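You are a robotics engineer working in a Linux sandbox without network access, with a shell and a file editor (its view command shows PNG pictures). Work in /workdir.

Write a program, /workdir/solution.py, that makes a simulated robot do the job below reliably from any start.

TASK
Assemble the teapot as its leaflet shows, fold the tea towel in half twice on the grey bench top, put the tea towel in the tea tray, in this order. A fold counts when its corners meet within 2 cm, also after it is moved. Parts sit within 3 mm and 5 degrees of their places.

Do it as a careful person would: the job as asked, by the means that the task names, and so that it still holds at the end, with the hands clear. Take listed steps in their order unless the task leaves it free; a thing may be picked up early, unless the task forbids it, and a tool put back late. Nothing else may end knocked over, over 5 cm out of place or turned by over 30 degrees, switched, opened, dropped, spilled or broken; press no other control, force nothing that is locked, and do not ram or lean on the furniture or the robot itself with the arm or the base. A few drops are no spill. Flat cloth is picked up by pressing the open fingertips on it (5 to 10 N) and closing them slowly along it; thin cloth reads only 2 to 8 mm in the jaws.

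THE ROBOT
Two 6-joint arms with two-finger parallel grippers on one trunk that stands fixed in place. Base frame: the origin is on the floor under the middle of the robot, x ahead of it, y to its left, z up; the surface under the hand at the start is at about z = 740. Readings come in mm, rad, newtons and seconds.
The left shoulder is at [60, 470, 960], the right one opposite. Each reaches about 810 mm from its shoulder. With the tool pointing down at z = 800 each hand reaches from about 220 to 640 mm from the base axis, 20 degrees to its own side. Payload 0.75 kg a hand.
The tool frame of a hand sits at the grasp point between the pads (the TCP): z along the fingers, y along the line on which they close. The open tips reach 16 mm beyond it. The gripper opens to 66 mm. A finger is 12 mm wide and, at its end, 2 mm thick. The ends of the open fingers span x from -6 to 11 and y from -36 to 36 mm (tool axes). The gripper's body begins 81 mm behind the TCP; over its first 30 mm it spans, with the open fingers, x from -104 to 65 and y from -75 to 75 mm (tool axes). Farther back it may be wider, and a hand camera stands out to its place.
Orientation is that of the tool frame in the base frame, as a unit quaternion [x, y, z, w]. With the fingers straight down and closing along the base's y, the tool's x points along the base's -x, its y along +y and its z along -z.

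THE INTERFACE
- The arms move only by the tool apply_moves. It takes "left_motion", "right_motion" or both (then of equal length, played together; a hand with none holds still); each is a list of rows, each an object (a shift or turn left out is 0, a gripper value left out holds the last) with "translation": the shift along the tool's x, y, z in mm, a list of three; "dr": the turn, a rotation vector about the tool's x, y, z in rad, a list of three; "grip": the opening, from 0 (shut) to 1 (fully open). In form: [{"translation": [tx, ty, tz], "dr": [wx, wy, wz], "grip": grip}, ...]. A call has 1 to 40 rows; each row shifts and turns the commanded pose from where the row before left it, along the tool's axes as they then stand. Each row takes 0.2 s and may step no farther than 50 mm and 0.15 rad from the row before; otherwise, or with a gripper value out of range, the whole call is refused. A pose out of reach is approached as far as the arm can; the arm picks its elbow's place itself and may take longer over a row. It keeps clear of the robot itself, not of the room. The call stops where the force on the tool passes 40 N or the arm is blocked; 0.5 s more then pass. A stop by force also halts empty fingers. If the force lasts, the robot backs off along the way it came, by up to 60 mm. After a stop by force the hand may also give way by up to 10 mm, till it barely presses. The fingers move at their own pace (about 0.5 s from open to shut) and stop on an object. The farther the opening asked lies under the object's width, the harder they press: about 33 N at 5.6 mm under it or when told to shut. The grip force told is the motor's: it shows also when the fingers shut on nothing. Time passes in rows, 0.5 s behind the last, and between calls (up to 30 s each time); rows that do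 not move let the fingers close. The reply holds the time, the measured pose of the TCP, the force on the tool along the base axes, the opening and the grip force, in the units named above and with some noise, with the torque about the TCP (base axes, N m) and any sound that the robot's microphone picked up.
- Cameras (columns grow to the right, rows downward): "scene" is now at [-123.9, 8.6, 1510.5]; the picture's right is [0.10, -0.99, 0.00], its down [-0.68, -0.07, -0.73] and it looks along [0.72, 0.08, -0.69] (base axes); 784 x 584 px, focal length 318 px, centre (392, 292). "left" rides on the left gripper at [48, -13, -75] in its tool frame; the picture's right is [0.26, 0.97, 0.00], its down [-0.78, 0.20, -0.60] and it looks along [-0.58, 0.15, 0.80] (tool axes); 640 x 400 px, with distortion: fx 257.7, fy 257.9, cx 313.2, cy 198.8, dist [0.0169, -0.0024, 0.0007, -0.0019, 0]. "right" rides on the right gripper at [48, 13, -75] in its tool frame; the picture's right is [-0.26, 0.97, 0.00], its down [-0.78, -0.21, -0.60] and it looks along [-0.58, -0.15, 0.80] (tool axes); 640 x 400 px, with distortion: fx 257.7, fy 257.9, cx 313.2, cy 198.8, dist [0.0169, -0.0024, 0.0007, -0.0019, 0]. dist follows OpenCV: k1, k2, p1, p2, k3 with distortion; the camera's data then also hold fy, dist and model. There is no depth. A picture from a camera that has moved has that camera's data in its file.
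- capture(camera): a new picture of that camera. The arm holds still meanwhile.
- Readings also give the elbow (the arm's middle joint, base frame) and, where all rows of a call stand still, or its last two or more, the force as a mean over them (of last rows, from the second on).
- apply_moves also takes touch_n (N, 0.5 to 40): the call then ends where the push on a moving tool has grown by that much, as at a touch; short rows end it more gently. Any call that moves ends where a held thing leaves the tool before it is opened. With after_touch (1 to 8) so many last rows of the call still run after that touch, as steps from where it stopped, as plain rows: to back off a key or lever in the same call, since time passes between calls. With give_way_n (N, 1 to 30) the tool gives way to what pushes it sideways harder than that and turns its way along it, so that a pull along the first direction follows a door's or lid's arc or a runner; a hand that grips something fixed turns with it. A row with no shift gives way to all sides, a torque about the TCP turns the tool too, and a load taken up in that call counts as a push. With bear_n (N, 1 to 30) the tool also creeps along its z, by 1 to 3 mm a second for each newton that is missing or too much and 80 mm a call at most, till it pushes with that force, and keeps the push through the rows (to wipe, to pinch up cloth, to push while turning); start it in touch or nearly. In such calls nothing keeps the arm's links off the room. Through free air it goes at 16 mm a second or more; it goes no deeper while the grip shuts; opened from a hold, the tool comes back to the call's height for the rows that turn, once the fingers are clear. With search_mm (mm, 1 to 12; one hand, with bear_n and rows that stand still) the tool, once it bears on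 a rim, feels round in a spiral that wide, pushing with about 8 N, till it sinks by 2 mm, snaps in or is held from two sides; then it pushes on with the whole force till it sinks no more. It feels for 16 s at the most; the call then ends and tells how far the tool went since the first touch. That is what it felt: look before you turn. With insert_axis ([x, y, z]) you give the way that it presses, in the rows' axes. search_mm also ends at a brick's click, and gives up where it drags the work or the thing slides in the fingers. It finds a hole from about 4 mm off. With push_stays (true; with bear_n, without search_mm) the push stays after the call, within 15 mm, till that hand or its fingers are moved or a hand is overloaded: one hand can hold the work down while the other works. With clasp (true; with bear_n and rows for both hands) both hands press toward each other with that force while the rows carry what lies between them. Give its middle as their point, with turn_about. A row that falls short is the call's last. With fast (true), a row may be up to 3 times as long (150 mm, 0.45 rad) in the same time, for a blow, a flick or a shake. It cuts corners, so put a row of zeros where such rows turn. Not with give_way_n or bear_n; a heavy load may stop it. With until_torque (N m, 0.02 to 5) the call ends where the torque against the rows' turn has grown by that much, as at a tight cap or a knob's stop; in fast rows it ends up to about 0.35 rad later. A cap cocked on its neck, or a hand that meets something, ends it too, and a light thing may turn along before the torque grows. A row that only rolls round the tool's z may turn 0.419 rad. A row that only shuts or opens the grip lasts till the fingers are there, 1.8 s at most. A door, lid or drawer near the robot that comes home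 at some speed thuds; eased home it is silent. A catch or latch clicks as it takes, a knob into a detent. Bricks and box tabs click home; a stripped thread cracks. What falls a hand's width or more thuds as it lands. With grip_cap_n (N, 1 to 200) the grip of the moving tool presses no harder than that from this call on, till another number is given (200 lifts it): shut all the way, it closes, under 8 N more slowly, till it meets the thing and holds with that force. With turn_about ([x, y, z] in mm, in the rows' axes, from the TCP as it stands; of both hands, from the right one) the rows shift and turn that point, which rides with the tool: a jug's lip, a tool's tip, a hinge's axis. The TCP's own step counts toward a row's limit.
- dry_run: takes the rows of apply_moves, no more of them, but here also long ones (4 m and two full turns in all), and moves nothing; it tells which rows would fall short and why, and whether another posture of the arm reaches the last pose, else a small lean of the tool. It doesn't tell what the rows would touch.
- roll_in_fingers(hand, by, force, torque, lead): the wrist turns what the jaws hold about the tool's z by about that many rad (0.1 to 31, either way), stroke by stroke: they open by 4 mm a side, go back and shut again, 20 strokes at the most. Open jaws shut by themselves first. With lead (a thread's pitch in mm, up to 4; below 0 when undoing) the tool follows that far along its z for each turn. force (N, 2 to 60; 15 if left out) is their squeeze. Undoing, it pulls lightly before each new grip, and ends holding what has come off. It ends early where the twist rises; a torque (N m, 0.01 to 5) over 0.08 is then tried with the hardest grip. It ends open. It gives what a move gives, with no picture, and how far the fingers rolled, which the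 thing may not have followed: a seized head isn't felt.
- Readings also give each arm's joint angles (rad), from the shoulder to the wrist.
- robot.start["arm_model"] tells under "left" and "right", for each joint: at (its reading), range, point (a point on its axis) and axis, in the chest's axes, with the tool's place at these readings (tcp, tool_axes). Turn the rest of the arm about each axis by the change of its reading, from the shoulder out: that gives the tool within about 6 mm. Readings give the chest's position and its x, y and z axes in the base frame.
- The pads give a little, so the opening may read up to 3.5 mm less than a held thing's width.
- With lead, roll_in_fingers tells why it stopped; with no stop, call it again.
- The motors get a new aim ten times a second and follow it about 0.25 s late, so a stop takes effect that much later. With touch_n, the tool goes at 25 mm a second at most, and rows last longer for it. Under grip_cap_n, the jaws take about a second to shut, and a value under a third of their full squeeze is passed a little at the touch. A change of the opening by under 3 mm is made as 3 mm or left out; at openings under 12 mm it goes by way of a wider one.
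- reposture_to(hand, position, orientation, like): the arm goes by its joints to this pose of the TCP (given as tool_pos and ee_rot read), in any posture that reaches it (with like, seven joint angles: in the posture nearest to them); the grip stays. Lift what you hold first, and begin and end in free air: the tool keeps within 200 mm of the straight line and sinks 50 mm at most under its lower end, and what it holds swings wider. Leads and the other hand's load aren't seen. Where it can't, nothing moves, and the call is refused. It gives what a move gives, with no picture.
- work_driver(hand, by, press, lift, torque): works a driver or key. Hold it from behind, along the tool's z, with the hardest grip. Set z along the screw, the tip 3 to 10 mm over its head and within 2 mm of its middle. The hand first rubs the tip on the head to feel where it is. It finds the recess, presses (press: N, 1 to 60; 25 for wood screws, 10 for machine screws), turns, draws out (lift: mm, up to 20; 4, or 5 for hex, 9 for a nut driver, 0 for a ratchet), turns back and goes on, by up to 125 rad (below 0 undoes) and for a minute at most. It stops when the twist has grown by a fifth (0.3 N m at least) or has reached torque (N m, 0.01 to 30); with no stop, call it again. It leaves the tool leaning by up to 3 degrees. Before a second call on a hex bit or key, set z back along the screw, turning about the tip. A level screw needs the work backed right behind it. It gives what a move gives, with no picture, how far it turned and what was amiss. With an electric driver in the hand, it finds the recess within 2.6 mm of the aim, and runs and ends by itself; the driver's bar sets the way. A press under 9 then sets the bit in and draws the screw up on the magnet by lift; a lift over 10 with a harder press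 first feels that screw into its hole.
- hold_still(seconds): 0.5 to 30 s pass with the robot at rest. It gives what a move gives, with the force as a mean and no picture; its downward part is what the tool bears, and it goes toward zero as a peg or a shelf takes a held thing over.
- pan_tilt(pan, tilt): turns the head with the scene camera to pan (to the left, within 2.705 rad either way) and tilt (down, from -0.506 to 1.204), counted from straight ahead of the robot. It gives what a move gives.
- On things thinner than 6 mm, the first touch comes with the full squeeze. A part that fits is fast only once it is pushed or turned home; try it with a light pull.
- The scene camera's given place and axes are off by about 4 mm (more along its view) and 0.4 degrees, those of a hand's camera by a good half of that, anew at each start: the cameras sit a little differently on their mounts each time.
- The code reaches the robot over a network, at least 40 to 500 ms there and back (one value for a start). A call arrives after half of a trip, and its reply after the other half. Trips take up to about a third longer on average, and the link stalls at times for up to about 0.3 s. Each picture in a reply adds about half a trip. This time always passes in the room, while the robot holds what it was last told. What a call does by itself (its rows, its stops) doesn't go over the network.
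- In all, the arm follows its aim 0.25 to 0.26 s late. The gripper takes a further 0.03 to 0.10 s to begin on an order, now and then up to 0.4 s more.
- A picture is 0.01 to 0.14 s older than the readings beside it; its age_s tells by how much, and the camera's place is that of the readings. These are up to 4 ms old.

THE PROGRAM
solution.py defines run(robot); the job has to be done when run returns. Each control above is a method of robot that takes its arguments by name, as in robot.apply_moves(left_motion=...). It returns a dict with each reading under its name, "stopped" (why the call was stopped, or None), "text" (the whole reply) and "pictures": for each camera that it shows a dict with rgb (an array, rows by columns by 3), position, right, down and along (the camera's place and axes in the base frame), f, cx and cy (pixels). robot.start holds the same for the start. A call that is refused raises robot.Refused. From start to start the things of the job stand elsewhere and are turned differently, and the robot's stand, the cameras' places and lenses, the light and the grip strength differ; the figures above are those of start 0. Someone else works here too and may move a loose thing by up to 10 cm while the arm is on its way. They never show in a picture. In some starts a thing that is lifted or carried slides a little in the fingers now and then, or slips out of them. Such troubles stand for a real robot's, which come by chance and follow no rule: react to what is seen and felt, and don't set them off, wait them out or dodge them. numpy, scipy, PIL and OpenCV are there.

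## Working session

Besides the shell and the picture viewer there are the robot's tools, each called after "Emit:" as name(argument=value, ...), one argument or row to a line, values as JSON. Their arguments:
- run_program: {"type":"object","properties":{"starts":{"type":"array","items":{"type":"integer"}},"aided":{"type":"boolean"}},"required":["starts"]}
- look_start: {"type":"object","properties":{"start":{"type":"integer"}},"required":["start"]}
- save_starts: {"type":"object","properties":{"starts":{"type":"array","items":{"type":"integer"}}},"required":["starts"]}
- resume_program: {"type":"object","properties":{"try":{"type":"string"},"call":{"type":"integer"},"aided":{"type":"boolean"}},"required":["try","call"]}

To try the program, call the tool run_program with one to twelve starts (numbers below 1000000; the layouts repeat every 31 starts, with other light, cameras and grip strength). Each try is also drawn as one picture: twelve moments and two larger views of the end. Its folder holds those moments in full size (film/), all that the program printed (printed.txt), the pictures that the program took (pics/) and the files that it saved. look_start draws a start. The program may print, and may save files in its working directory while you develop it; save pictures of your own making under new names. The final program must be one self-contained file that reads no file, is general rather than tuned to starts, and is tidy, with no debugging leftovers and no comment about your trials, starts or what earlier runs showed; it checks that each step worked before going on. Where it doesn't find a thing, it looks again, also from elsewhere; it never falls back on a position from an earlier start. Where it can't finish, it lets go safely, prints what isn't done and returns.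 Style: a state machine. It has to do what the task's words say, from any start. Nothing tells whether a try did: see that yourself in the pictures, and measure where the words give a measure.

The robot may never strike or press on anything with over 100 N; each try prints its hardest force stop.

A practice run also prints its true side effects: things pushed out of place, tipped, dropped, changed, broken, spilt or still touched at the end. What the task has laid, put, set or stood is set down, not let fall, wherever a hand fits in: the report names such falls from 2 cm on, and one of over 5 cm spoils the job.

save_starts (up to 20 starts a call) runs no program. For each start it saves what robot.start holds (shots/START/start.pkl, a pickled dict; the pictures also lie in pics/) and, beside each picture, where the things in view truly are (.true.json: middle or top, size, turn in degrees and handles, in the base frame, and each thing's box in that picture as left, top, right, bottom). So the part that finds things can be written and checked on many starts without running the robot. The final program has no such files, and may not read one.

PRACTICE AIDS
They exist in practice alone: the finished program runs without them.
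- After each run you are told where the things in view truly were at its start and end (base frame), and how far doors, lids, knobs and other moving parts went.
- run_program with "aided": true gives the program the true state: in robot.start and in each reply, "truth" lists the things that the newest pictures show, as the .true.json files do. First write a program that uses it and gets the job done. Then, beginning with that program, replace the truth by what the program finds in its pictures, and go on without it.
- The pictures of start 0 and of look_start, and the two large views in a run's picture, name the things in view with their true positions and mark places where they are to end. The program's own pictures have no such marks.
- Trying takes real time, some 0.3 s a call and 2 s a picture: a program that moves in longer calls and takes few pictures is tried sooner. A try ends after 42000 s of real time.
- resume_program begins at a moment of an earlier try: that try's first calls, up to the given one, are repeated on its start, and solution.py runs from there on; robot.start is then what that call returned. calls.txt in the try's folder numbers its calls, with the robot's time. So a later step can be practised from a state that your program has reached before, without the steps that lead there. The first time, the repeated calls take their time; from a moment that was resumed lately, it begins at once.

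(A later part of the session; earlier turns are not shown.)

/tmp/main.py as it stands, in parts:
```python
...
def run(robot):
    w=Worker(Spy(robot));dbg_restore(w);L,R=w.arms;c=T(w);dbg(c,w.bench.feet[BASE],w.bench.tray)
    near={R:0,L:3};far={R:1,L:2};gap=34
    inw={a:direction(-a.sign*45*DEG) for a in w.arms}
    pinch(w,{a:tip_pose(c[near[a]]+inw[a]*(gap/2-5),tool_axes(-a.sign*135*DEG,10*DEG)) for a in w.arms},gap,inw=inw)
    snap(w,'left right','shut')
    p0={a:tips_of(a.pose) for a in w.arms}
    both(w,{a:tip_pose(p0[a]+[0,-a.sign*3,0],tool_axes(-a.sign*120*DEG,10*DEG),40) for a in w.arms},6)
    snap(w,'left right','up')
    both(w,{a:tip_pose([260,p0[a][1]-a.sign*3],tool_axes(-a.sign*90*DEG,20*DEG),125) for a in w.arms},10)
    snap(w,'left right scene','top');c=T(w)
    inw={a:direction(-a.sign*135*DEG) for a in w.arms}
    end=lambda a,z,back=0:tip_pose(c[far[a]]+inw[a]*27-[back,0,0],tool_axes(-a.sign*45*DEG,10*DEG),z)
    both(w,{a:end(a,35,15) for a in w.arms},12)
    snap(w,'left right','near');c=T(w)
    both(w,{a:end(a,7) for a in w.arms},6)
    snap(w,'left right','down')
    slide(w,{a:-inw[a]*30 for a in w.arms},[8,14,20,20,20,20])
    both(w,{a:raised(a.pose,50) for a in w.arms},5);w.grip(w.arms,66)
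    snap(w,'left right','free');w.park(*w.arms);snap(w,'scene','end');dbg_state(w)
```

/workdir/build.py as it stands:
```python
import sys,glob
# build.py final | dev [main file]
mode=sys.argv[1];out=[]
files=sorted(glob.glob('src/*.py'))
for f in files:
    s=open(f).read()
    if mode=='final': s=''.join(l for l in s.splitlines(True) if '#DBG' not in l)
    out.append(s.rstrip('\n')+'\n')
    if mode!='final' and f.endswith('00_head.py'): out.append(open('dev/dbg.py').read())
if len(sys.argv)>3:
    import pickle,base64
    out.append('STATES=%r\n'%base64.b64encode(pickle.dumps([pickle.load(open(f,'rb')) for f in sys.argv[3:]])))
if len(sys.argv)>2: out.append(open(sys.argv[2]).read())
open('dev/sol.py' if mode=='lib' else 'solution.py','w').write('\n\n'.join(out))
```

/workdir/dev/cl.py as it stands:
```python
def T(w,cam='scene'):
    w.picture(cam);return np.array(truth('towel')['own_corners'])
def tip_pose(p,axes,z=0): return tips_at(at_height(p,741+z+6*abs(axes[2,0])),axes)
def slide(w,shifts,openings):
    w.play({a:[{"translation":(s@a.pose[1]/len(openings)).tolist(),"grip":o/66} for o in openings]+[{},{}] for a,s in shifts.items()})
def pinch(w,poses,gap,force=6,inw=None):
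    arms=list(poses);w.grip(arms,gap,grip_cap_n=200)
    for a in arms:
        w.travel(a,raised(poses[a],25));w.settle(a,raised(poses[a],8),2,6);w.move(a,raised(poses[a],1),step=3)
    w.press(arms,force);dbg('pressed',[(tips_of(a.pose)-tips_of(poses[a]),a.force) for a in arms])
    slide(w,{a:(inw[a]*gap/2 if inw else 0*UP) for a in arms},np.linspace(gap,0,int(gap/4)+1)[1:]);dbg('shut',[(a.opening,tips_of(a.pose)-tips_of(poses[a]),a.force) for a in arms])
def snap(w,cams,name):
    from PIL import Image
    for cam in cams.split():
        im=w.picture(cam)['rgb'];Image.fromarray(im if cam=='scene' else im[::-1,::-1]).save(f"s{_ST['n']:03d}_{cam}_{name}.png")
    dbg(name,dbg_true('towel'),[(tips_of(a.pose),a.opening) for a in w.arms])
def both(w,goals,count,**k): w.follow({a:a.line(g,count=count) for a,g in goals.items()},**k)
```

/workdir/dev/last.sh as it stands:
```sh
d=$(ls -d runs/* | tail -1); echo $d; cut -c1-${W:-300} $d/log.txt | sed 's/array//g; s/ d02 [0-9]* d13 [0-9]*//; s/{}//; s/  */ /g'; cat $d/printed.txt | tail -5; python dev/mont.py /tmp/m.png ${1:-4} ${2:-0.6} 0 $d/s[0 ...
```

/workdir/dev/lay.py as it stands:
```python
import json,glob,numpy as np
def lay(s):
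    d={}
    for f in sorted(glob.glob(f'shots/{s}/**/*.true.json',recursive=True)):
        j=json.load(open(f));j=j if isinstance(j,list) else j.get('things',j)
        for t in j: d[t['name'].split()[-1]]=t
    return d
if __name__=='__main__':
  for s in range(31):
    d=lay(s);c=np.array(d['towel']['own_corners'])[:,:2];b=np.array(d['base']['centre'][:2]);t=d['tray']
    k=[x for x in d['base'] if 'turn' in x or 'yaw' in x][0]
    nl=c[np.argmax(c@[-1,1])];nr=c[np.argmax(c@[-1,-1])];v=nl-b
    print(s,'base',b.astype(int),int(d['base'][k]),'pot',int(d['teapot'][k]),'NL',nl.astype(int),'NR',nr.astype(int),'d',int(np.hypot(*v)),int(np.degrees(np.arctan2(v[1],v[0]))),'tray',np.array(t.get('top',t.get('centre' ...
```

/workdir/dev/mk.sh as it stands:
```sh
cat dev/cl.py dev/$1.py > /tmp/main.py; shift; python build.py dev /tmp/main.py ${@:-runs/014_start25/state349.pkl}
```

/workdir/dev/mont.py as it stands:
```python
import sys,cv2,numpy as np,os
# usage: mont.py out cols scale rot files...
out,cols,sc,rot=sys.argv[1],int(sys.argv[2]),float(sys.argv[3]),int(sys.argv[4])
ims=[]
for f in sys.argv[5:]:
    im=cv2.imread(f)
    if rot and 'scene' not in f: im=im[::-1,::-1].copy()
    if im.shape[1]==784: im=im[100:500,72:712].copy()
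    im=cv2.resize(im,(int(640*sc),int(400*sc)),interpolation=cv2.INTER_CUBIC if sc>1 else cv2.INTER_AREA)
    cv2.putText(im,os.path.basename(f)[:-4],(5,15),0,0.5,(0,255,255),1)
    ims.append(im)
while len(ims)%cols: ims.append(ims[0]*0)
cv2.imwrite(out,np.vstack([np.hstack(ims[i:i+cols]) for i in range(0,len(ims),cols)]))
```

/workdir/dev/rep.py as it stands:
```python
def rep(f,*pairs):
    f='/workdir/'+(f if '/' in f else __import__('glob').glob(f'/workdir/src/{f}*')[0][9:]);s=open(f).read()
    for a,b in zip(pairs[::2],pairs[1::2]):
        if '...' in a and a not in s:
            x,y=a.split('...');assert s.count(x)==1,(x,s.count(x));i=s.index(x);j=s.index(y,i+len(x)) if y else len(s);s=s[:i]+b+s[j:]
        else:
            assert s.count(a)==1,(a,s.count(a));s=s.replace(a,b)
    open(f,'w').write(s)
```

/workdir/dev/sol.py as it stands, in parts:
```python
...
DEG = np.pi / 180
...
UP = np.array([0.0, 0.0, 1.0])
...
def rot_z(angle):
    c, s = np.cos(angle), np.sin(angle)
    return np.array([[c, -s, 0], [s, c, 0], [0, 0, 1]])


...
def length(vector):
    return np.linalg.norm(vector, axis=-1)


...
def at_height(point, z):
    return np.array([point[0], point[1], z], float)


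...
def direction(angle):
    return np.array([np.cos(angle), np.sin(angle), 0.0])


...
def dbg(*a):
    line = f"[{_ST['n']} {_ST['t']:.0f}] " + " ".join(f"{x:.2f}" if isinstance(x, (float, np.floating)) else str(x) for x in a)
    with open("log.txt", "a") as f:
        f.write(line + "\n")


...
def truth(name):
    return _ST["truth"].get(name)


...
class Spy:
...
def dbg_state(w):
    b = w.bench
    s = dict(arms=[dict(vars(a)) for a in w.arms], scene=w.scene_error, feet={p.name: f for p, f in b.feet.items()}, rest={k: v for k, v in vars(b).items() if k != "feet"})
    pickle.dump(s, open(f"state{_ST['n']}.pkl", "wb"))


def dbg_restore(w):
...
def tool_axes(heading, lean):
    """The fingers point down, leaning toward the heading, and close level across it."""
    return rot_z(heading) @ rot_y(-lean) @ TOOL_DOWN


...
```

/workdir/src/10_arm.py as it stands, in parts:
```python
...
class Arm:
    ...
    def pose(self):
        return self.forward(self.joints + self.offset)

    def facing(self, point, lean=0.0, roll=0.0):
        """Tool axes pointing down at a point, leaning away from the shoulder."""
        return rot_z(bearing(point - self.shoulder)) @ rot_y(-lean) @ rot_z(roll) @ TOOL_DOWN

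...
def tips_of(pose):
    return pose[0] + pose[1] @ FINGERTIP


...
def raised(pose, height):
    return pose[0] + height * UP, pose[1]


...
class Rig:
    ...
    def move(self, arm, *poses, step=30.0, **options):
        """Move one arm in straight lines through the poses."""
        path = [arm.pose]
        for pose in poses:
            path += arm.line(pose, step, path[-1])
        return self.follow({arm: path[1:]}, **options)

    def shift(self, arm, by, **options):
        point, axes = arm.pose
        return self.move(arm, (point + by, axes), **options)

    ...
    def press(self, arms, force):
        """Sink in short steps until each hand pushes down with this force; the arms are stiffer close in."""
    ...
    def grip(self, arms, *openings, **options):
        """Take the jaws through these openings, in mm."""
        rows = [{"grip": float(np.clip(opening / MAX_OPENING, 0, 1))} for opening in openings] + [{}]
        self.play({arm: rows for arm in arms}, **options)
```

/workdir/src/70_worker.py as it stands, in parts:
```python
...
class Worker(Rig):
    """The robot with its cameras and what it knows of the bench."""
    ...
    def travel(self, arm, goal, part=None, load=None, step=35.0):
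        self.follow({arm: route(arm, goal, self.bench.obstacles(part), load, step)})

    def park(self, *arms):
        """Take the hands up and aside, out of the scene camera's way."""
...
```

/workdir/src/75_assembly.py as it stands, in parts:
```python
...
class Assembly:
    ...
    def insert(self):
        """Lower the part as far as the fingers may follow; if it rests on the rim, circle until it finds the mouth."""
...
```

```bash
cd /workdir && sed -i "s/,'leaf',np.array(d\['leaflet'\]\['centre'\]\[:2\]).astype(int)//" dev/lay.py && python dev/lay.py; python -c "
import sys;sys.path.insert(0,'dev')
from lay import *
for k,v in lay(25).items(): print(v)"
```

```text
0 base [519 439] -9 pot -103 NL [295 349] NR [286 -54] d 241 -158 tray [ 435 -213] -1
1 base [440 484] 91 pot -88 NL [245 349] NR [236 -54] d 237 -145 tray [ 362 -237] -5
2 base [484 341] -87 pot -82 NL [247 242] NR [ 237 -160] d 256 -157 tray [ 397 -298] -3
3 base [469 262] -93 pot -110 NL [276 137] NR [ 241 -263] d 229 -147 tray [ 339 -379] -2
4 base [432 190] -89 pot -99 NL [237 110] NR [ 182 -288] d 210 -157 tray [ 334 -459] -3
5 base [507 274] -96 pot -90 NL [257 185] NR [ 271 -213] d 265 -160 tray [ 373 -316] -1
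6 base [426 329] -95 pot -97 NL [231 271] NR [ 209 -131] d 203 -163 tray [ 354 -297] -3
7 base [484 335] -95 pot -93 NL [291 226] NR [ 335 -174] d 221 -150 tray [ 382 -279] 9
8 base [431 325] -92 pot -82 NL [212 194] NR [ 184 -207] d 255 -149 tray [ 371 -353] 2
9 base [526 275] -172 pot -101 NL [278 142] NR [ 260 -260] d 281 -151 tray [ 384 -427] -6
10 base [452 294] -59 pot -89 NL [221 203] NR [ 225 -199] d 248 -158 tray [ 322 -326] 0
11 base [525 490] -65 pot 76 NL [245 399] NR [236  -4] d 294 -161 tray [ 335 -148] -2
12 base [492 349] -116 pot -91 NL [295 249] NR [ 286 -154] d 220 -153 tray [ 375 -272] 3
13 base [535 355] -75 pot -74 NL [246 241] NR [ 265 -161] d 310 -158 tray [ 391 -301] -3
14 base [594 262] -177 pot -80 NL [295 149] NR [ 286 -254] d 319 -159 tray [ 421 -378] -1
15 base [439 345] -5 pot -88 NL [245 249] NR [ 236 -154] d 216 -153 tray [ 341 -276] 6
16 base [522 301] -57 pot -87 NL [250 176] NR [ 244 -226] d 299 -155 tray [ 334 -352] -8
17 base [611 353] 84 pot -85 NL [295 249] NR [ 286 -154] d 332 -161 tray [ 390 -284] 6
18 base [506 309] 39 pot -101 NL [210 209] NR [ 204 -194] d 312 -161 tray [ 369 -339] -4
19 base [499 242] -80 pot -93 NL [295 149] NR [ 286 -254] d 224 -155 tray [ 410 -398] -19
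20 base [485 288] -86 pot -85 NL [236 180] NR [ 284 -219] d 271 -156 tray [ 380 -347] 0
21 base [476 445] -99 pot -91 NL [257 365] NR [251 -37] d 233 -159 tray [ 391 -238] 14
22 base [526 269] -86 pot -99 NL [217 191] NR [ 222 -211] d 318 -165 tray [ 403 -397] 12
23 base [424 310] -90 pot -95 NL [213 213] NR [ 211 -189] d 232 -155 tray [ 362 -394] -1
24 base [490 394] -93 pot -95 NL [307 233] NR [ 297 -169] d 243 -138 tray [ 401 -334] 0
25 base [428 413] -87 pot -85 NL [301 303] NR [289 -99] d 168 -139 tray [ 373 -267] -10
26 base [481 402] -90 pot -77 NL [242 311] NR [218 -91] d 255 -159 tray [ 354 -288] 9
27 base [485 259] -88 pot -85 NL [309 132] NR [ 300 -268] d 217 -144 tray [ 420 -364] 2
28 base [443 390] -92 pot -86 NL [260 294] NR [ 251 -108] d 206 -152 tray [ 334 -227] 9
29 base [494 287] -112 pot 77 NL [230 173] NR [ 225 -229] d 287 -156 tray [ 349 -365] -6
30 base [454 319] -95 pot -100 NL [214 201] NR [ 218 -201] d 267 -153 tray [ 389 -402] 3
{'name': 'teapot warmer base', 'centre': [428.0, 413.0, 746.0], 'size': [120.0, 120.0, 13.0], 'yaw': -87.0, 'tilt': 0, 'foot_top_z': [740.0, 753.0], 'box': [228, 240, 272, 275]}
{'name': 'candle dish', 'centre': [589.0, -254.0, 746.0], 'size': [48.0, 48.0, 13.0], 'yaw': -119.0, 'tilt': 0, 'foot_top_z': [740.0, 753.0], 'box': [473, 210, 489, 225]}
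{'name': 'tealight', 'centre': [590.0, -155.0, 748.0], 'size': [38.0, 38.0, 16.0], 'yaw': 68.0, 'tilt': 0, 'foot_top_z': [740.0, 756.0], 'box': [442, 210, 455, 223]}
{'name': 'warmer ring', 'centre': [579.0, 463.0, 762.0], 'size': [98.0, 98.0, 45.0], 'yaw': 78.0, 'tilt': 0, 'foot_top_z': [740.0, 785.0], 'box': [223, 195, 262, 230]}
{'name': 'enamel teapot', 'centre': [278.0, 435.0, 786.0], 'size': [203.0, 122.0, 92.0], 'yaw': -85.0, 'tilt': 0, 'foot_top_z': [740.0, 832.0], 'box': [171, 272, 262, 322]}
{'name': 'tea strainer', 'centre': [454.0, 564.0, 773.0], 'size': [58.0, 58.0, 67.0], 'yaw': -144.0, 'tilt': 0, 'foot_top_z': [740.0, 807.0], 'box': [177, 226, 209, 256]}
{'name': 'teapot lid', 'centre': [713.0, -420.0, 756.0], 'size': [60.0, 60.0, 32.0], 'yaw': 56.0, 'tilt': 0, 'foot_top_z': [740.0, 772.0], 'box': [519, 182, 538, 196]}
{'name': 'tea towel', 'centre': [439.0, 104.0, 741.0], 'corners': [[301.0, 303.0, 743.0], [289.0, -99.0, 741.0], [570.0, -104.0, 741.0], [582.0, 299.0, 741.0]], 'top_z': 743.0, 'own_corners': [[289.0, -99.0, 741.0], [570.0, -104.0, 741.0], [582.0, 299.0, 741.0], [301.0, 303.0, 743.0]], 'lies_open': 1.0, 'box': [280, 217, 434, 304]}
{'name': 'grey bench top', 'top': [550.0, 100.0, 740.0], 'size': [1340.0, 740.0], 'yaw': -90.0}
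{'name': 'tray', 'top': [373.0, -267.0, 746.0], 'size': [188.0, 248.0], 'yaw': -100.0}
{'name': 'teapot leaflet', 'centre': [766.0, 300.0, 873.0], 'size': [420.0, 193.0, 265.0], 'yaw': -88.0, 'tilt': 0, 'foot_top_z': [740.0, 1005.0], 'box': [222, 85, 372, 197]}
```

```bash
cd /workdir && tail -2 runs/016_start25/calls.txt | cut -c1-200; cat > dev/c3.py <<'E'
def drag(w,a,p,q,yaw=0,lean=20):
    ax=a.facing(at_height(p,741),lean*DEG);w.grip([a],66);pose=tip_pose(p,ax)
    w.travel(a,raised(pose,25));w.move(a,raised(pose,2),step=5);w.press([a],5);dbg('pressed',tips_of(a.pose),a.force)
    n=int(length(np.subtract(q,p))/8)+2;pt,ax=a.pose
    w.move(a,(pt+at_height(np.subtract(q,p),-2.0),rot_z(yaw)@ax),step=8);dbg('dragged',tips_of(a.pose),a.force)
    w.shift(a,40*UP,step=10);snap(w,a.side,'drag');w.park(a)
def run(robot):
    w=Worker(Spy(robot));dbg_restore(w);L,R=w.arms;c=T(w);m=c.mean(0)
    drag(w,L,m,m+[-100,0,0]);m=T(w).mean(0);drag(w,L,m,m+[70,0,0],2*DEG);c=T(w)
    near={R:0,L:3};far={R:1,L:2};gap=34
    inw={a:direction(-a.sign*45*DEG) for a in w.arms}
    ax=lambda a,h,l=20:tool_axes(-a.sign*h*DEG,l*DEG)
    pinch(w,{a:tip_pose(c[near[a]]+inw[a]*(gap/2-5),ax(a,135)) for a in w.arms},gap,inw=inw)
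    snap(w,'left right','shut')
    p0={a:tips_of(a.pose) for a in w.arms}
    y=lambda a:p0[a][1]+a.sign*3
    both(w,{a:tip_pose(p0[a],ax(a,120),40) for a in w.arms},6)
    both(w,{a:tip_pose([235,y(a)],ax(a,90),280) for a in w.arms},16)
    snap(w,'left right scene','top')
    both(w,{a:tip_pose([280,y(a)],ax(a,90),240) for a in w.arms},6)
    snap(w,'left right','touch')
    both(w,{a:tip_pose([420,y(a)],ax(a,90),135) for a in w.arms},12)
    snap(w,'left right scene','half');c=T(w)
    end=lambda a,z,back=0:tip_pose(c[far[a]]+inw[a]*27+[back,0,0],ax(a,135),z)
    both(w,{a:end(a,35,15) for a in w.arms},12)
    snap(w,'left right','near');c=T(w)
    both(w,{a:end(a,7) for a in w.arms},6)
    slide(w,{a:-inw[a]*15 for a in w.arms},[8,14,20,26,32])
    both(w,{a:raised(a.pose,50) for a in w.arms},5);w.grip(w.arms,66)
    snap(w,'left right','free');w.park(*w.arms);snap(w,'scene','end');dbg_state(w)
E
sh dev/mk.sh c3
```

```text
383 708.1 s apply_moves
384 708.2 s capture
```

Emit:
resume_program(
  try="014_start25",
  call=348,
  aided=true,
)

```text
start 25: the program ran to its end; ended at 767 s after 62 calls; force stops 0; side effects: none; picture: runs/017_start25/film.png
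truly, at the start (base frame, mm): teapot warmer base middle [428.0, 413.0, 746.0], turned -87.0 degrees; candle dish middle [589.0, -254.0, 746.0], turned -119.0 degrees; tealight middle [590.0, -155.0, 748.0], turned 68.0 degrees; warmer ring middle [579.0, 463.0, 762.0], turned 78.0 degrees; enamel teapot middle [278.0, 435.0, 786.0], turned -85.0 degrees; tea strainer middle [454.0, 564.0, 773.0], turned -144.0 degrees; teapot lid middle [713.0, -420.0, 756.0], turned 56.0 degrees; tea towel middle [439.0, 104.0, 741.0], its own corners [[289.0, -99.0, 741.0], [570.0, -104.0, 741.0], [582.0, 299.0, 741.0], [301.0, 303.0, 743.0]], 100% lying open; grey bench top top [550.0, 100.0, 740.0], turned -90.0 degrees; tray top [373.0, -267.0, 746.0], turned -100.0 degrees; teapot leaflet middle [766.0, 300.0, 873.0], turned -88.0 degrees
truly, at the end (base frame, mm): teapot warmer base middle [428.0, 413.0, 746.0], turned -87.0 degrees; warmer ring middle [427.0, 413.0, 768.0], turned 71.0 degrees; enamel teapot middle [428.0, 414.0, 831.0], turned -90.0 degrees; tea strainer middle [428.0, 414.0, 855.0], turned 149.0 degrees; teapot lid middle [429.0, 414.0, 897.0], turned 152.0 degrees; tea towel middle [302.0, 202.0, 750.0], its own corners [[185.0, 13.0, 753.0], [442.0, 86.0, 741.0], [200.0, 279.0, 741.0], [231.0, 253.0, 743.0]], 47% lying open; grey bench top top [550.0, 100.0, 740.0], turned -90.0 degrees; tray top [373.0, -267.0, 746.0], turned -100.0 degrees
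```

```bash
cd /workdir; sh dev/last.sh
```

```text
runs/017_start25
[7 661] pressed [437.3 98.4 742.5] [-2.8 2.7 6.3]
[8 665] dragged [338.9 96.5 742.6] [ 3. -3.2 0.9]
[10 667] drag TRUE [[196, -104, 741], [478, -103, 741], [488, 291, 741], [207, 299, 744]] top 744.0 open 1.0 d01 282 d23 281 d03 403 d12 394 [(([335.5, 97.1, 778.5]), 65.8), (([ 229.7, -658.3, 1047.1]), 65.8)]
[17 684] pressed [344.6 91.2 742.8] [-1.9 2.8 5.1]
[18 687] dragged [412.2 86. 742.6] [-3.3 1.4 8.8]
[20 689] drag TRUE [[248, -98, 741], [530, -116, 741], [543, 286, 741], [262, 275, 743]] top 758.0 open 1.0 d01 283 d23 281 d03 373 d12 402 [(([416. , 93.5, 772.6]), 65.8), (([ 229.8, -658.4, 1047.1]), 65.8)]
[33 722] pressed [(([-0.3, -0.5, -0.1]), ([-1.5, 2. , 8.8])), (([ 1.1, 0.4, -0.1]), ([ 0.1, -3. , 7.6]))]
[34 725] shut [(1.8, ([ 11. , -10.7, -0.3]), ([-4.3, 3.2, 13.4])), (0.0, ([ 8.5, 11.8, 0.2]), ([-2.9, -3.9, 11.7]))]
[36 725] shut TRUE [[264, -77, 740], [514, -118, 741], [530, 282, 741], [280, 256, 748]] top 755.0 open 0.98 d01 253 d23 251 d03 333 d12 400 [(([281.5, 255.8, 742.7]), 1.8), (([264.9, -77.7, 743.2]), 0.0)]
[41 732] top TRUE [[174, 18, 741], [442, 86, 741], [194, 295, 765], [235, 263, 1027]] top 1027.0 open 0.52 d01 276 d23 267 d03 381 d12 325 [(([ 236.1, 262. , 1022.2]), 1.8), (([ 232.5, -80.6, 1025.3]), 0.0)]
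[44 735] touch TRUE [[174, 17, 741], [442, 86, 741], [204, 274, 741], [279, 258, 989]] top 989.0 open 0.5 d01 277 d23 260 d03 361 d12 303 [(([279.4, 257.2, 984.2]), 1.8), (([280.8, -80.6, 986.4]), 0.0)]
[48 740] half TRUE [[185, 14, 754], [442, 86, 741], [207, 273, 741], [419, 258, 883]] top 883.0 open 0.48 d01 267 d23 256 d03 362 d12 300 [(([420.5, 257.1, 877.9]), 1.8), (([418.7, -81.9, 876.5]), 0.0)]
[50 744] TEXT ['right hand out of reach, approached as far as the arm can: row 12 (row 12: joint 2 at its end (1 is at the shoulder); short by 10.0 mm and 0.07 rad)']
[52 744] near TRUE [[185, 13, 754], [442, 86, 741], [203, 274, 741], [258, 255, 791]] top 803.0 open 0.46 d01 267 d23 77 d03 255 d12 304 [(([259.2, 253.1, 786.4]), 1.8), (([424.1, 27.2, 783.4]), 0.0)]
[54 746] TEXT ['right hand out of reach, approached as far as the arm can: row 5 (row 5: joint 2 at its end (1 is at the shoulder); short by 7.0 mm and 0.017 rad)']
[59 751] free TRUE [[185, 13, 753], [442, 86, 741], [200, 279, 741], [231, 253, 743]] top 801.0 open 0.47 d01 267 d23 41 d03 245 d12 310 [(([221.6, 262.2, 811.6]), 65.5), (([403.5, 24.5, 823.9]), 65.8)]
[62 767] end TRUE [[185, 13, 753], [442, 86, 741], [200, 279, 741], [231, 253, 743]] top 801.0 open 0.47 d01 267 d23 41 d03 245 d12 310 [(([ 226. , 659.9, 1043.9]), 65.5), (([ 225.9, -661.6, 1045.5]), 65.8)]
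```

View /tmp/m.png

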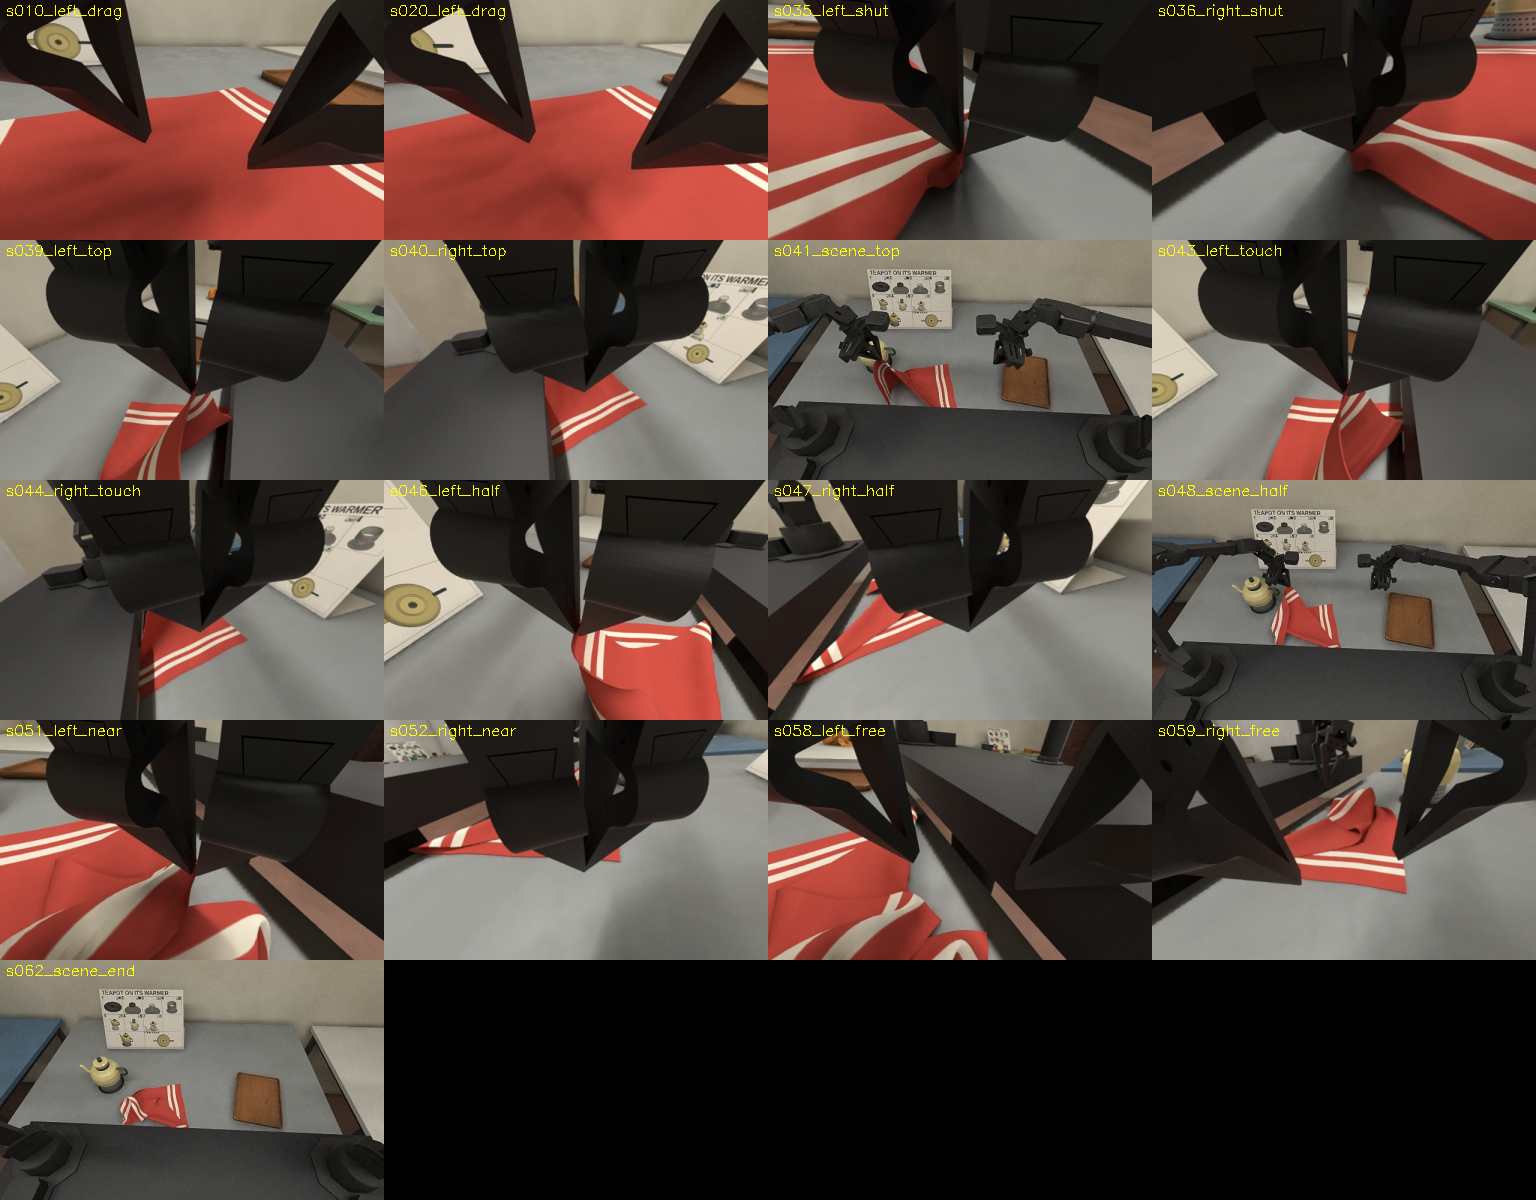

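```bash
cd /workdir && python dev/mont.py /tmp/m.png 2 1.2 0 runs/016_start25/s018* runs/017_start25/s036* runs/017_start25/s046* runs/017_start25/s035*
```

```text
(no output)
```

View /tmp/m.png

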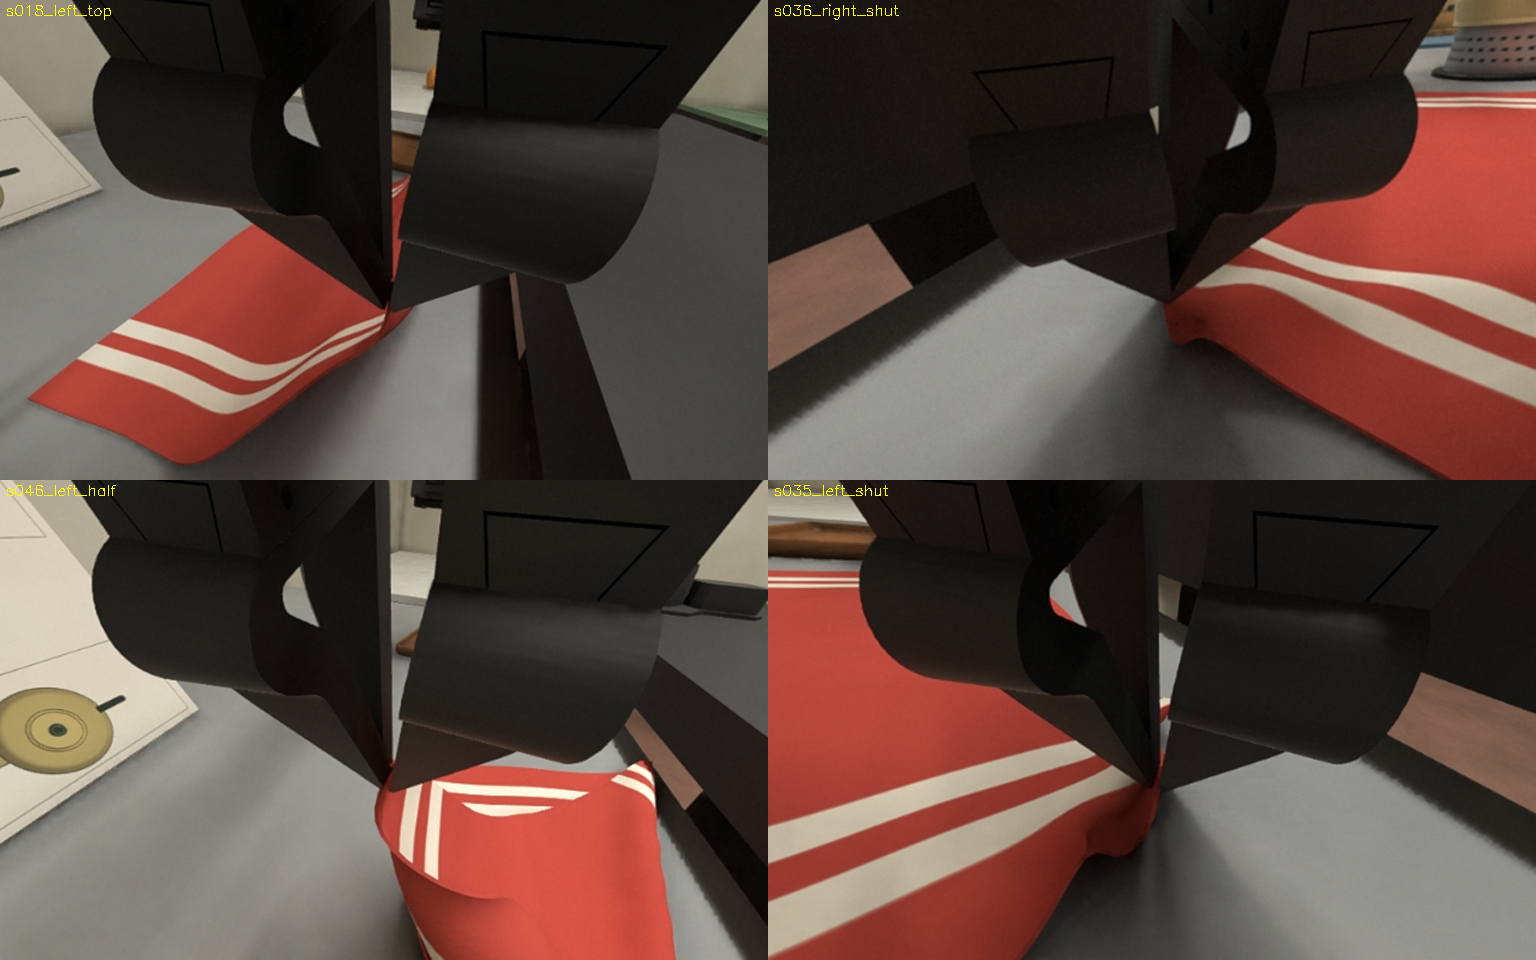

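```bash
cd /workdir && cat > dev/c4.py <<'E'
def run(robot):
    w=Worker(Spy(robot));dbg_restore(w);L,R=w.arms;c=T(w)
    near={R:0,L:3};inw={a:direction(-a.sign*45*DEG) for a in w.arms};first=True
    ax=lambda a,h,l:tool_axes(-a.sign*h*DEG,l*DEG)
    for gap,out,lean,pre in((44,5,15,0),(44,5,15,14),(56,5,15,18),(34,5,15,10),(44,5,0,14),(44,5,28,14),(44,-10,15,14),(60,20,15,14)):
        dbg('TRIAL',gap,out,lean,pre)
        poses={a:tip_pose(c[near[a]]+inw[a]*(gap/2-out),ax(a,135,lean if a is R else min(lean,15))) for a in w.arms};w.grip(w.arms,gap,grip_cap_n=200)
        if first:
            for a in w.arms:w.travel(a,raised(poses[a],25))
        first=False
        both(w,{a:raised(poses[a],12) for a in w.arms},4);both(w,{a:raised(poses[a],0) for a in w.arms},4)
        w.press(w.arms,6);f=[a.force[2] for a in w.arms]
        if pre: slide(w,{a:inw[a]*pre for a in w.arms},[gap]*3)
        w.grip(w.arms,*np.linspace(gap,0,int(gap/4)+1)[1:],0);o=[a.opening for a in w.arms];low={a:a.pose for a in w.arms}
        both(w,{a:raised(a.pose,40) for a in w.arms},4);snap(w,'right','up');d=np.array(truth('towel')['own_corners'])
        dbg('   HELD',f,o,[(a.opening,(d[near[a]]-tips_of(a.pose))@a.pose[1]) for a in w.arms])
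        both(w,{a:raised(low[a],4) for a in w.arms},4);w.grip(w.arms,12,24,gap);both(w,{a:raised(low[a],30) for a in w.arms},3)
        d=T(w,'left');dbg('   BACK',(d-c).astype(int).tolist(),truth('towel')['top_z']);c=d
E
sh dev/mk.sh c4
```

```text
(no output)
```

Emit:
resume_program(
  try="014_start25",
  call=348,
  aided=true,
)

```text
start 25: the program crashed; ended at 776 s after 62 calls; force stops 0; side effects: tt towel is still touched; picture: runs/018_start25/film.png
truly, at the start (base frame, mm): teapot warmer base middle [428.0, 413.0, 746.0], turned -87.0 degrees; candle dish middle [589.0, -254.0, 746.0], turned -119.0 degrees; tealight middle [590.0, -155.0, 748.0], turned 68.0 degrees; warmer ring middle [579.0, 463.0, 762.0], turned 78.0 degrees; enamel teapot middle [278.0, 435.0, 786.0], turned -85.0 degrees; tea strainer middle [454.0, 564.0, 773.0], turned -144.0 degrees; teapot lid middle [713.0, -420.0, 756.0], turned 56.0 degrees; tea towel middle [439.0, 104.0, 741.0], its own corners [[289.0, -99.0, 741.0], [570.0, -104.0, 741.0], [582.0, 299.0, 741.0], [301.0, 303.0, 743.0]], 100% lying open; grey bench top top [550.0, 100.0, 740.0], turned -90.0 degrees; tray top [373.0, -267.0, 746.0], turned -100.0 degrees; teapot leaflet middle [766.0, 300.0, 873.0], turned -88.0 degrees
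truly, at the end (base frame, mm): teapot warmer base middle [428.0, 413.0, 746.0], turned -87.0 degrees; warmer ring middle [427.0, 413.0, 768.0], turned 71.0 degrees; enamel teapot middle [428.0, 414.0, 831.0], turned -90.0 degrees; teapot lid middle [429.0, 414.0, 897.0], turned 152.0 degrees; tea towel middle [405.0, 103.0, 742.0], its own corners [[289.0, -65.0, 764.0], [522.0, -110.0, 741.0], [554.0, 291.0, 741.0], [319.0, 251.0, 764.0]], 96% lying open; grey bench top top [550.0, 100.0, 740.0], turned -90.0 degrees; tray top [373.0, -267.0, 746.0], turned -100.0 degrees; tea tray middle [373.0, -267.0, 749.0], turned -100.0 degrees
Traceback (most recent call last):
  File "solution.py", line 1324, in run
    w.grip(w.arms,*np.linspace(gap,0,int(gap/4)+1)[1:],0);o=[a.opening for a in w.arms];low={a:a.pose for a in w.arms}
    ~~~~~~^^^^^^^^^^^^^^^^^^^^^^^^^^^^^^^^^^^^^^^^^^^^^^^
  File "solution.py", line 355, in grip
    self.play({arm: rows for arm in arms}, **options)
    ~~~~~~~~~^^^^^^^^^^^^^^^^^^^^^^^^^^^^^^^^^^^^^^^^
  File "solution.py", line 299, in play
    raise StepFailed(stopped)
<run_path>.StepFailed: stopped in row 10 (right hand): the held thing left the tool; the commanded pose is now the measured one
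```

```bash
cd /workdir; sh dev/last.sh | grep -v " up TRUE"
```

```text
runs/018_start25
[1 649] TRIAL 44 5 15 0
[10 678] HELD [np.float64(7.3), np.float64(7.6)] [1.8, 1.8] [(1.8, ([-5.7, -1.2, -1.9])), (1.8, ([-8.2, 0.2, -6.8]))]
[14 683] BACK [[-11, 4, 5], [-26, -9, 0], [-12, -8, 0], [-3, -19, 13]] 757.00
[14 683] TRIAL 44 5 15 14
[23 703] HELD [np.float64(7.9), np.float64(8.5)] [2.8, 1.8] [(2.8, ([-11.4, 0.5, -16. ])), (1.8, ([-16.1, 0.4, -10.5]))]
[27 708] BACK [[-5, 4, 4], [2, 8, 0], [-12, 9, 0], [-5, -6, 6]] 763.00
[27 708] TRIAL 56 5 15 18
[36 724] HELD [np.float64(14.0), np.float64(8.2)] [2.4, 1.8] [(2.4, ([ 3.6, -7.9, 10.8])), (1.8, ([-11.9, 0.8, -7.9]))]
[40 729] BACK [[-2, 0, -9], [-9, 3, 0], [-7, 3, 0], [-5, -13, -16]] 760.00
[40 729] TRIAL 34 5 15 10
[50 755] HELD [np.float64(6.1), np.float64(7.4)] [3.1, 0.0] [(3.1, ([ 2.9, -1.3, -18.7])), (0.0, ([ 2.7, 24.6, 34.4]))]
[54 760] BACK [[-9, -1, 0], [-5, -2, 0], [1, -3, 0], [1, 1, 9]] 757.00
[54 760] TRIAL 44 5 0 14
[62 776] TEXT ['stopped in row 10 (right hand): the held thing left the tool; the commanded pose is now the measured one']
    self.play({arm: rows for arm in arms}, **options)
    ~~~~~~~~~^^^^^^^^^^^^^^^^^^^^^^^^^^^^^^^^^^^^^^^^
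  File "solution.py", line 299, in play
    raise StepFailed(stopped)
<run_path>.StepFailed: stopped in row 10 (right hand): the held thing left the tool; the commanded pose is now the measured one
```

View /tmp/m.png

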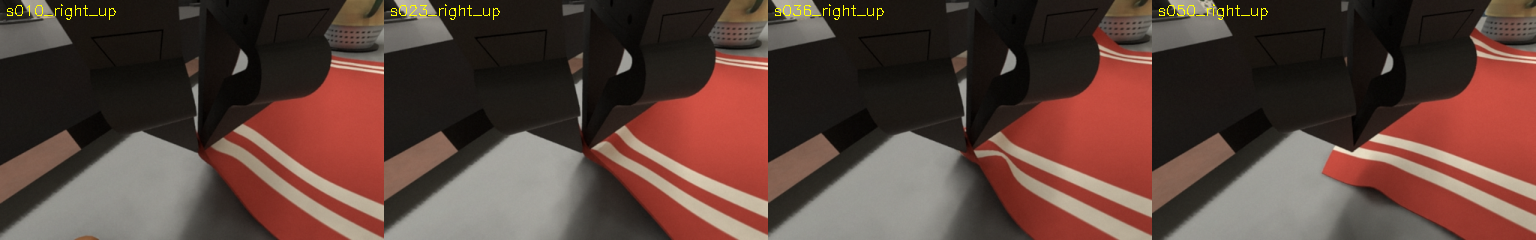

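```bash
cd /workdir && python - <<'E'
import sys;sys.path.insert(0,'dev')
from rep import rep
rep('dev/cl.py',"def pinch(...def snap","""def pinch(w,poses,gap,force=6,pre=None):
    arms=list(poses);w.grip(arms,gap,grip_cap_n=200)
    for a in arms: w.travel(a,raised(poses[a],25))
    both(w,{a:raised(poses[a],12) for a in arms},3);both(w,poses,4)
    w.press(arms,force);dbg('pressed',[(tips_of(a.pose)-tips_of(poses[a]),a.force) for a in arms])
    if pre: slide(w,pre,[gap]*3)
    try: w.grip(arms,*np.linspace(gap,0,int(gap/4)+1)[1:],0)
    except StepFailed: w.grip(arms,0,0)
    dbg('shut',[(a.opening,tips_of(a.pose)-tips_of(poses[a]),a.force) for a in arms])
""")
E
cat > dev/c3.py <<'E'
def run(robot):
    w=Worker(Spy(robot));dbg_restore(w);L,R=w.arms;c=T(w);m=c.mean(0)
    near={R:0,L:3};far={R:1,L:2};gap=50
    inw={a:direction(-a.sign*45*DEG) for a in w.arms}
    ax=lambda a,h,l=15:tool_axes(-a.sign*h*DEG,l*DEG)
    pinch(w,{a:tip_pose(c[near[a]]+inw[a]*(gap/2-5)+4*direction(-a.sign*135*DEG),ax(a,135)) for a in w.arms},gap,pre={a:inw[a]*12 for a in w.arms})
    p0={a:tips_of(a.pose) for a in w.arms}
    y=lambda a:m[1]+a.sign*176
    both(w,{a:tip_pose([p0[a][0],y(a)],ax(a,120),40) for a in w.arms},6)
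    snap(w,'left right','up')
    both(w,{a:tip_pose([235,y(a)],ax(a,90),270) for a in w.arms},16)
    snap(w,'left right scene','top')
    both(w,{a:tip_pose([280,y(a)],ax(a,90),230) for a in w.arms},6)
    snap(w,'left right','touch')
    both(w,{a:tip_pose([420,y(a)],ax(a,90),130) for a in w.arms},12)
    snap(w,'left right scene','half');c=T(w)
    end=lambda a,z,back=0:tip_pose(c[far[a]]+inw[a]*33+[back,0,0],ax(a,135),z)
    both(w,{a:end(a,35,15) for a in w.arms},12)
    snap(w,'left right','near');c=T(w)
    both(w,{a:end(a,7) for a in w.arms},6);snap(w,'right','low')
    slide(w,{a:-inw[a]*30 for a in w.arms},[8,14,20,20,20,20])
    both(w,{a:raised(a.pose,50) for a in w.arms},5);w.grip(w.arms,66)
    snap(w,'left right','free');w.park(*w.arms);snap(w,'scene','end');dbg_state(w)
E
sh dev/mk.sh c3
```

```text
(no output)
```

Emit:
resume_program(
  try="014_start25",
  call=348,
  aided=true,
)

```text
start 25: the program ran to its end; ended at 724 s after 39 calls; force stops 0; side effects: none; picture: runs/019_start25/film.png
truly, at the start (base frame, mm): teapot warmer base middle [428.0, 413.0, 746.0], turned -87.0 degrees; candle dish middle [589.0, -254.0, 746.0], turned -119.0 degrees; tealight middle [590.0, -155.0, 748.0], turned 68.0 degrees; warmer ring middle [579.0, 463.0, 762.0], turned 78.0 degrees; enamel teapot middle [278.0, 435.0, 786.0], turned -85.0 degrees; tea strainer middle [454.0, 564.0, 773.0], turned -144.0 degrees; teapot lid middle [713.0, -420.0, 756.0], turned 56.0 degrees; tea towel middle [439.0, 104.0, 741.0], its own corners [[289.0, -99.0, 741.0], [570.0, -104.0, 741.0], [582.0, 299.0, 741.0], [301.0, 303.0, 743.0]], 100% lying open; grey bench top top [550.0, 100.0, 740.0], turned -90.0 degrees; tray top [373.0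, -267.0, 746.0], turned -100.0 degrees; teapot leaflet middle [766.0, 300.0, 873.0], turned -88.0 degrees
truly, at the end (base frame, mm): teapot warmer base middle [428.0, 413.0, 746.0], turned -87.0 degrees; warmer ring middle [427.0, 413.0, 768.0], turned 71.0 degrees; enamel teapot middle [428.0, 414.0, 831.0], turned -90.0 degrees; tea strainer middle [428.0, 414.0, 855.0], turned 149.0 degrees; teapot lid middle [429.0, 414.0, 897.0], turned 152.0 degrees; tea towel middle [301.0, 90.0, 743.0], its own corners [[228.0, -108.0, 752.0], [234.0, -113.0, 741.0], [242.0, 289.0, 741.0], [250.0, 277.0, 743.0]], 53% lying open; grey bench top top [550.0, 100.0, 740.0], turned -90.0 degrees; tray top [373.0, -267.0, 746.0], turned -100.0 degrees
```

```bash
cd /workdir; sh dev/last.sh
```

```text
runs/019_start25
[8 671] pressed [(([ 1.4, -1.1, -0.4]), ([-2.5, 2. , 8.7])), (([ 0.5, 1.7, -0.3]), ([-1.9, -3.2, 9.2]))]
[10 679] shut [(1.8, ([ 12.7, -11.3, -0.5]), ([-1.4, -0.2, 7.8])), (1.8, ([ 8.5, 13.5, -0.1]), ([ 0. , 1.2, 10.3]))]
[13 681] up TRUE [[312, -83, 801], [547, -107, 741], [566, 296, 741], [321, 276, 782]] top 801.0 open 0.96 d01 244 d23 249 d03 360 d12 403 [(([321.9, 273.6, 780.7]), 1.8), (([306.9, -75.1, 778.7]), 1.8)]
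[17 686] top TRUE [[236, -88, 1032], [232, -94, 753], [225, 308, 759], [235, 279, 1015]] top 1032.0 open 0.1 d01 279 d23 258 d03 367 d12 402 [(([ 236.2, 276.6, 1013.5]), 1.8), (([ 234.8, -79.5, 1011.1]), 1.8)]
[20 689] touch TRUE [[282, -86, 996], [241, -95, 741], [247, 307, 741], [280, 278, 977]] top 996.0 open 0.23 d01 258 d23 240 d03 365 d12 402 [(([280.7, 275.5, 975.4]), 1.8), (([281.2, -77.4, 975.5]), 1.8)]
[24 694] half TRUE [[424, -83, 897], [243, -96, 741], [247, 306, 741], [418, 278, 872]] top 897.0 open 0.71 d01 239 d23 217 d03 362 d12 402 [(([419.3, 276.5, 870.7]), 1.8), (([422.8, -74.3, 875.4]), 1.8)]
[28 698] near TRUE [[288, -76, 801], [246, -96, 741], [246, 307, 741], [286, 284, 780]] top 801.0 open 0.53 d01 76 d23 60 d03 361 d12 403 [(([285.3, 281.4, 778.1]), 1.8), (([282.7, -70. , 779.1]), 1.8)]
[31 701] low TRUE [[275, -77, 771], [251, -96, 741], [243, 307, 741], [270, 283, 754]] top 771.0 open 0.53 d01 43 d23 38 d03 360 d12 403 [(([269.8, 280.7, 752. ]), 1.8), (([268.9, -69.6, 751. ]), 1.8)]
[36 707] free TRUE [[228, -108, 752], [234, -113, 741], [242, 289, 741], [250, 277, 743]] top 759.0 open 0.53 d01 13 d23 15 d03 386 d12 402 [(([245.4, 303.8, 799.6]), 65.8), (([248.6, -94.6, 799.9]), 65.5)]
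[39 724] end TRUE [[228, -108, 752], [234, -113, 741], [242, 289, 741], [250, 277, 743]] top 759.0 open 0.53 d01 13 d23 15 d03 386 d12 402 [(([ 224.4, 656.9, 1042.6]), 65.8), (([ 226.2, -654.8, 1041.9]), 65.5)]
```

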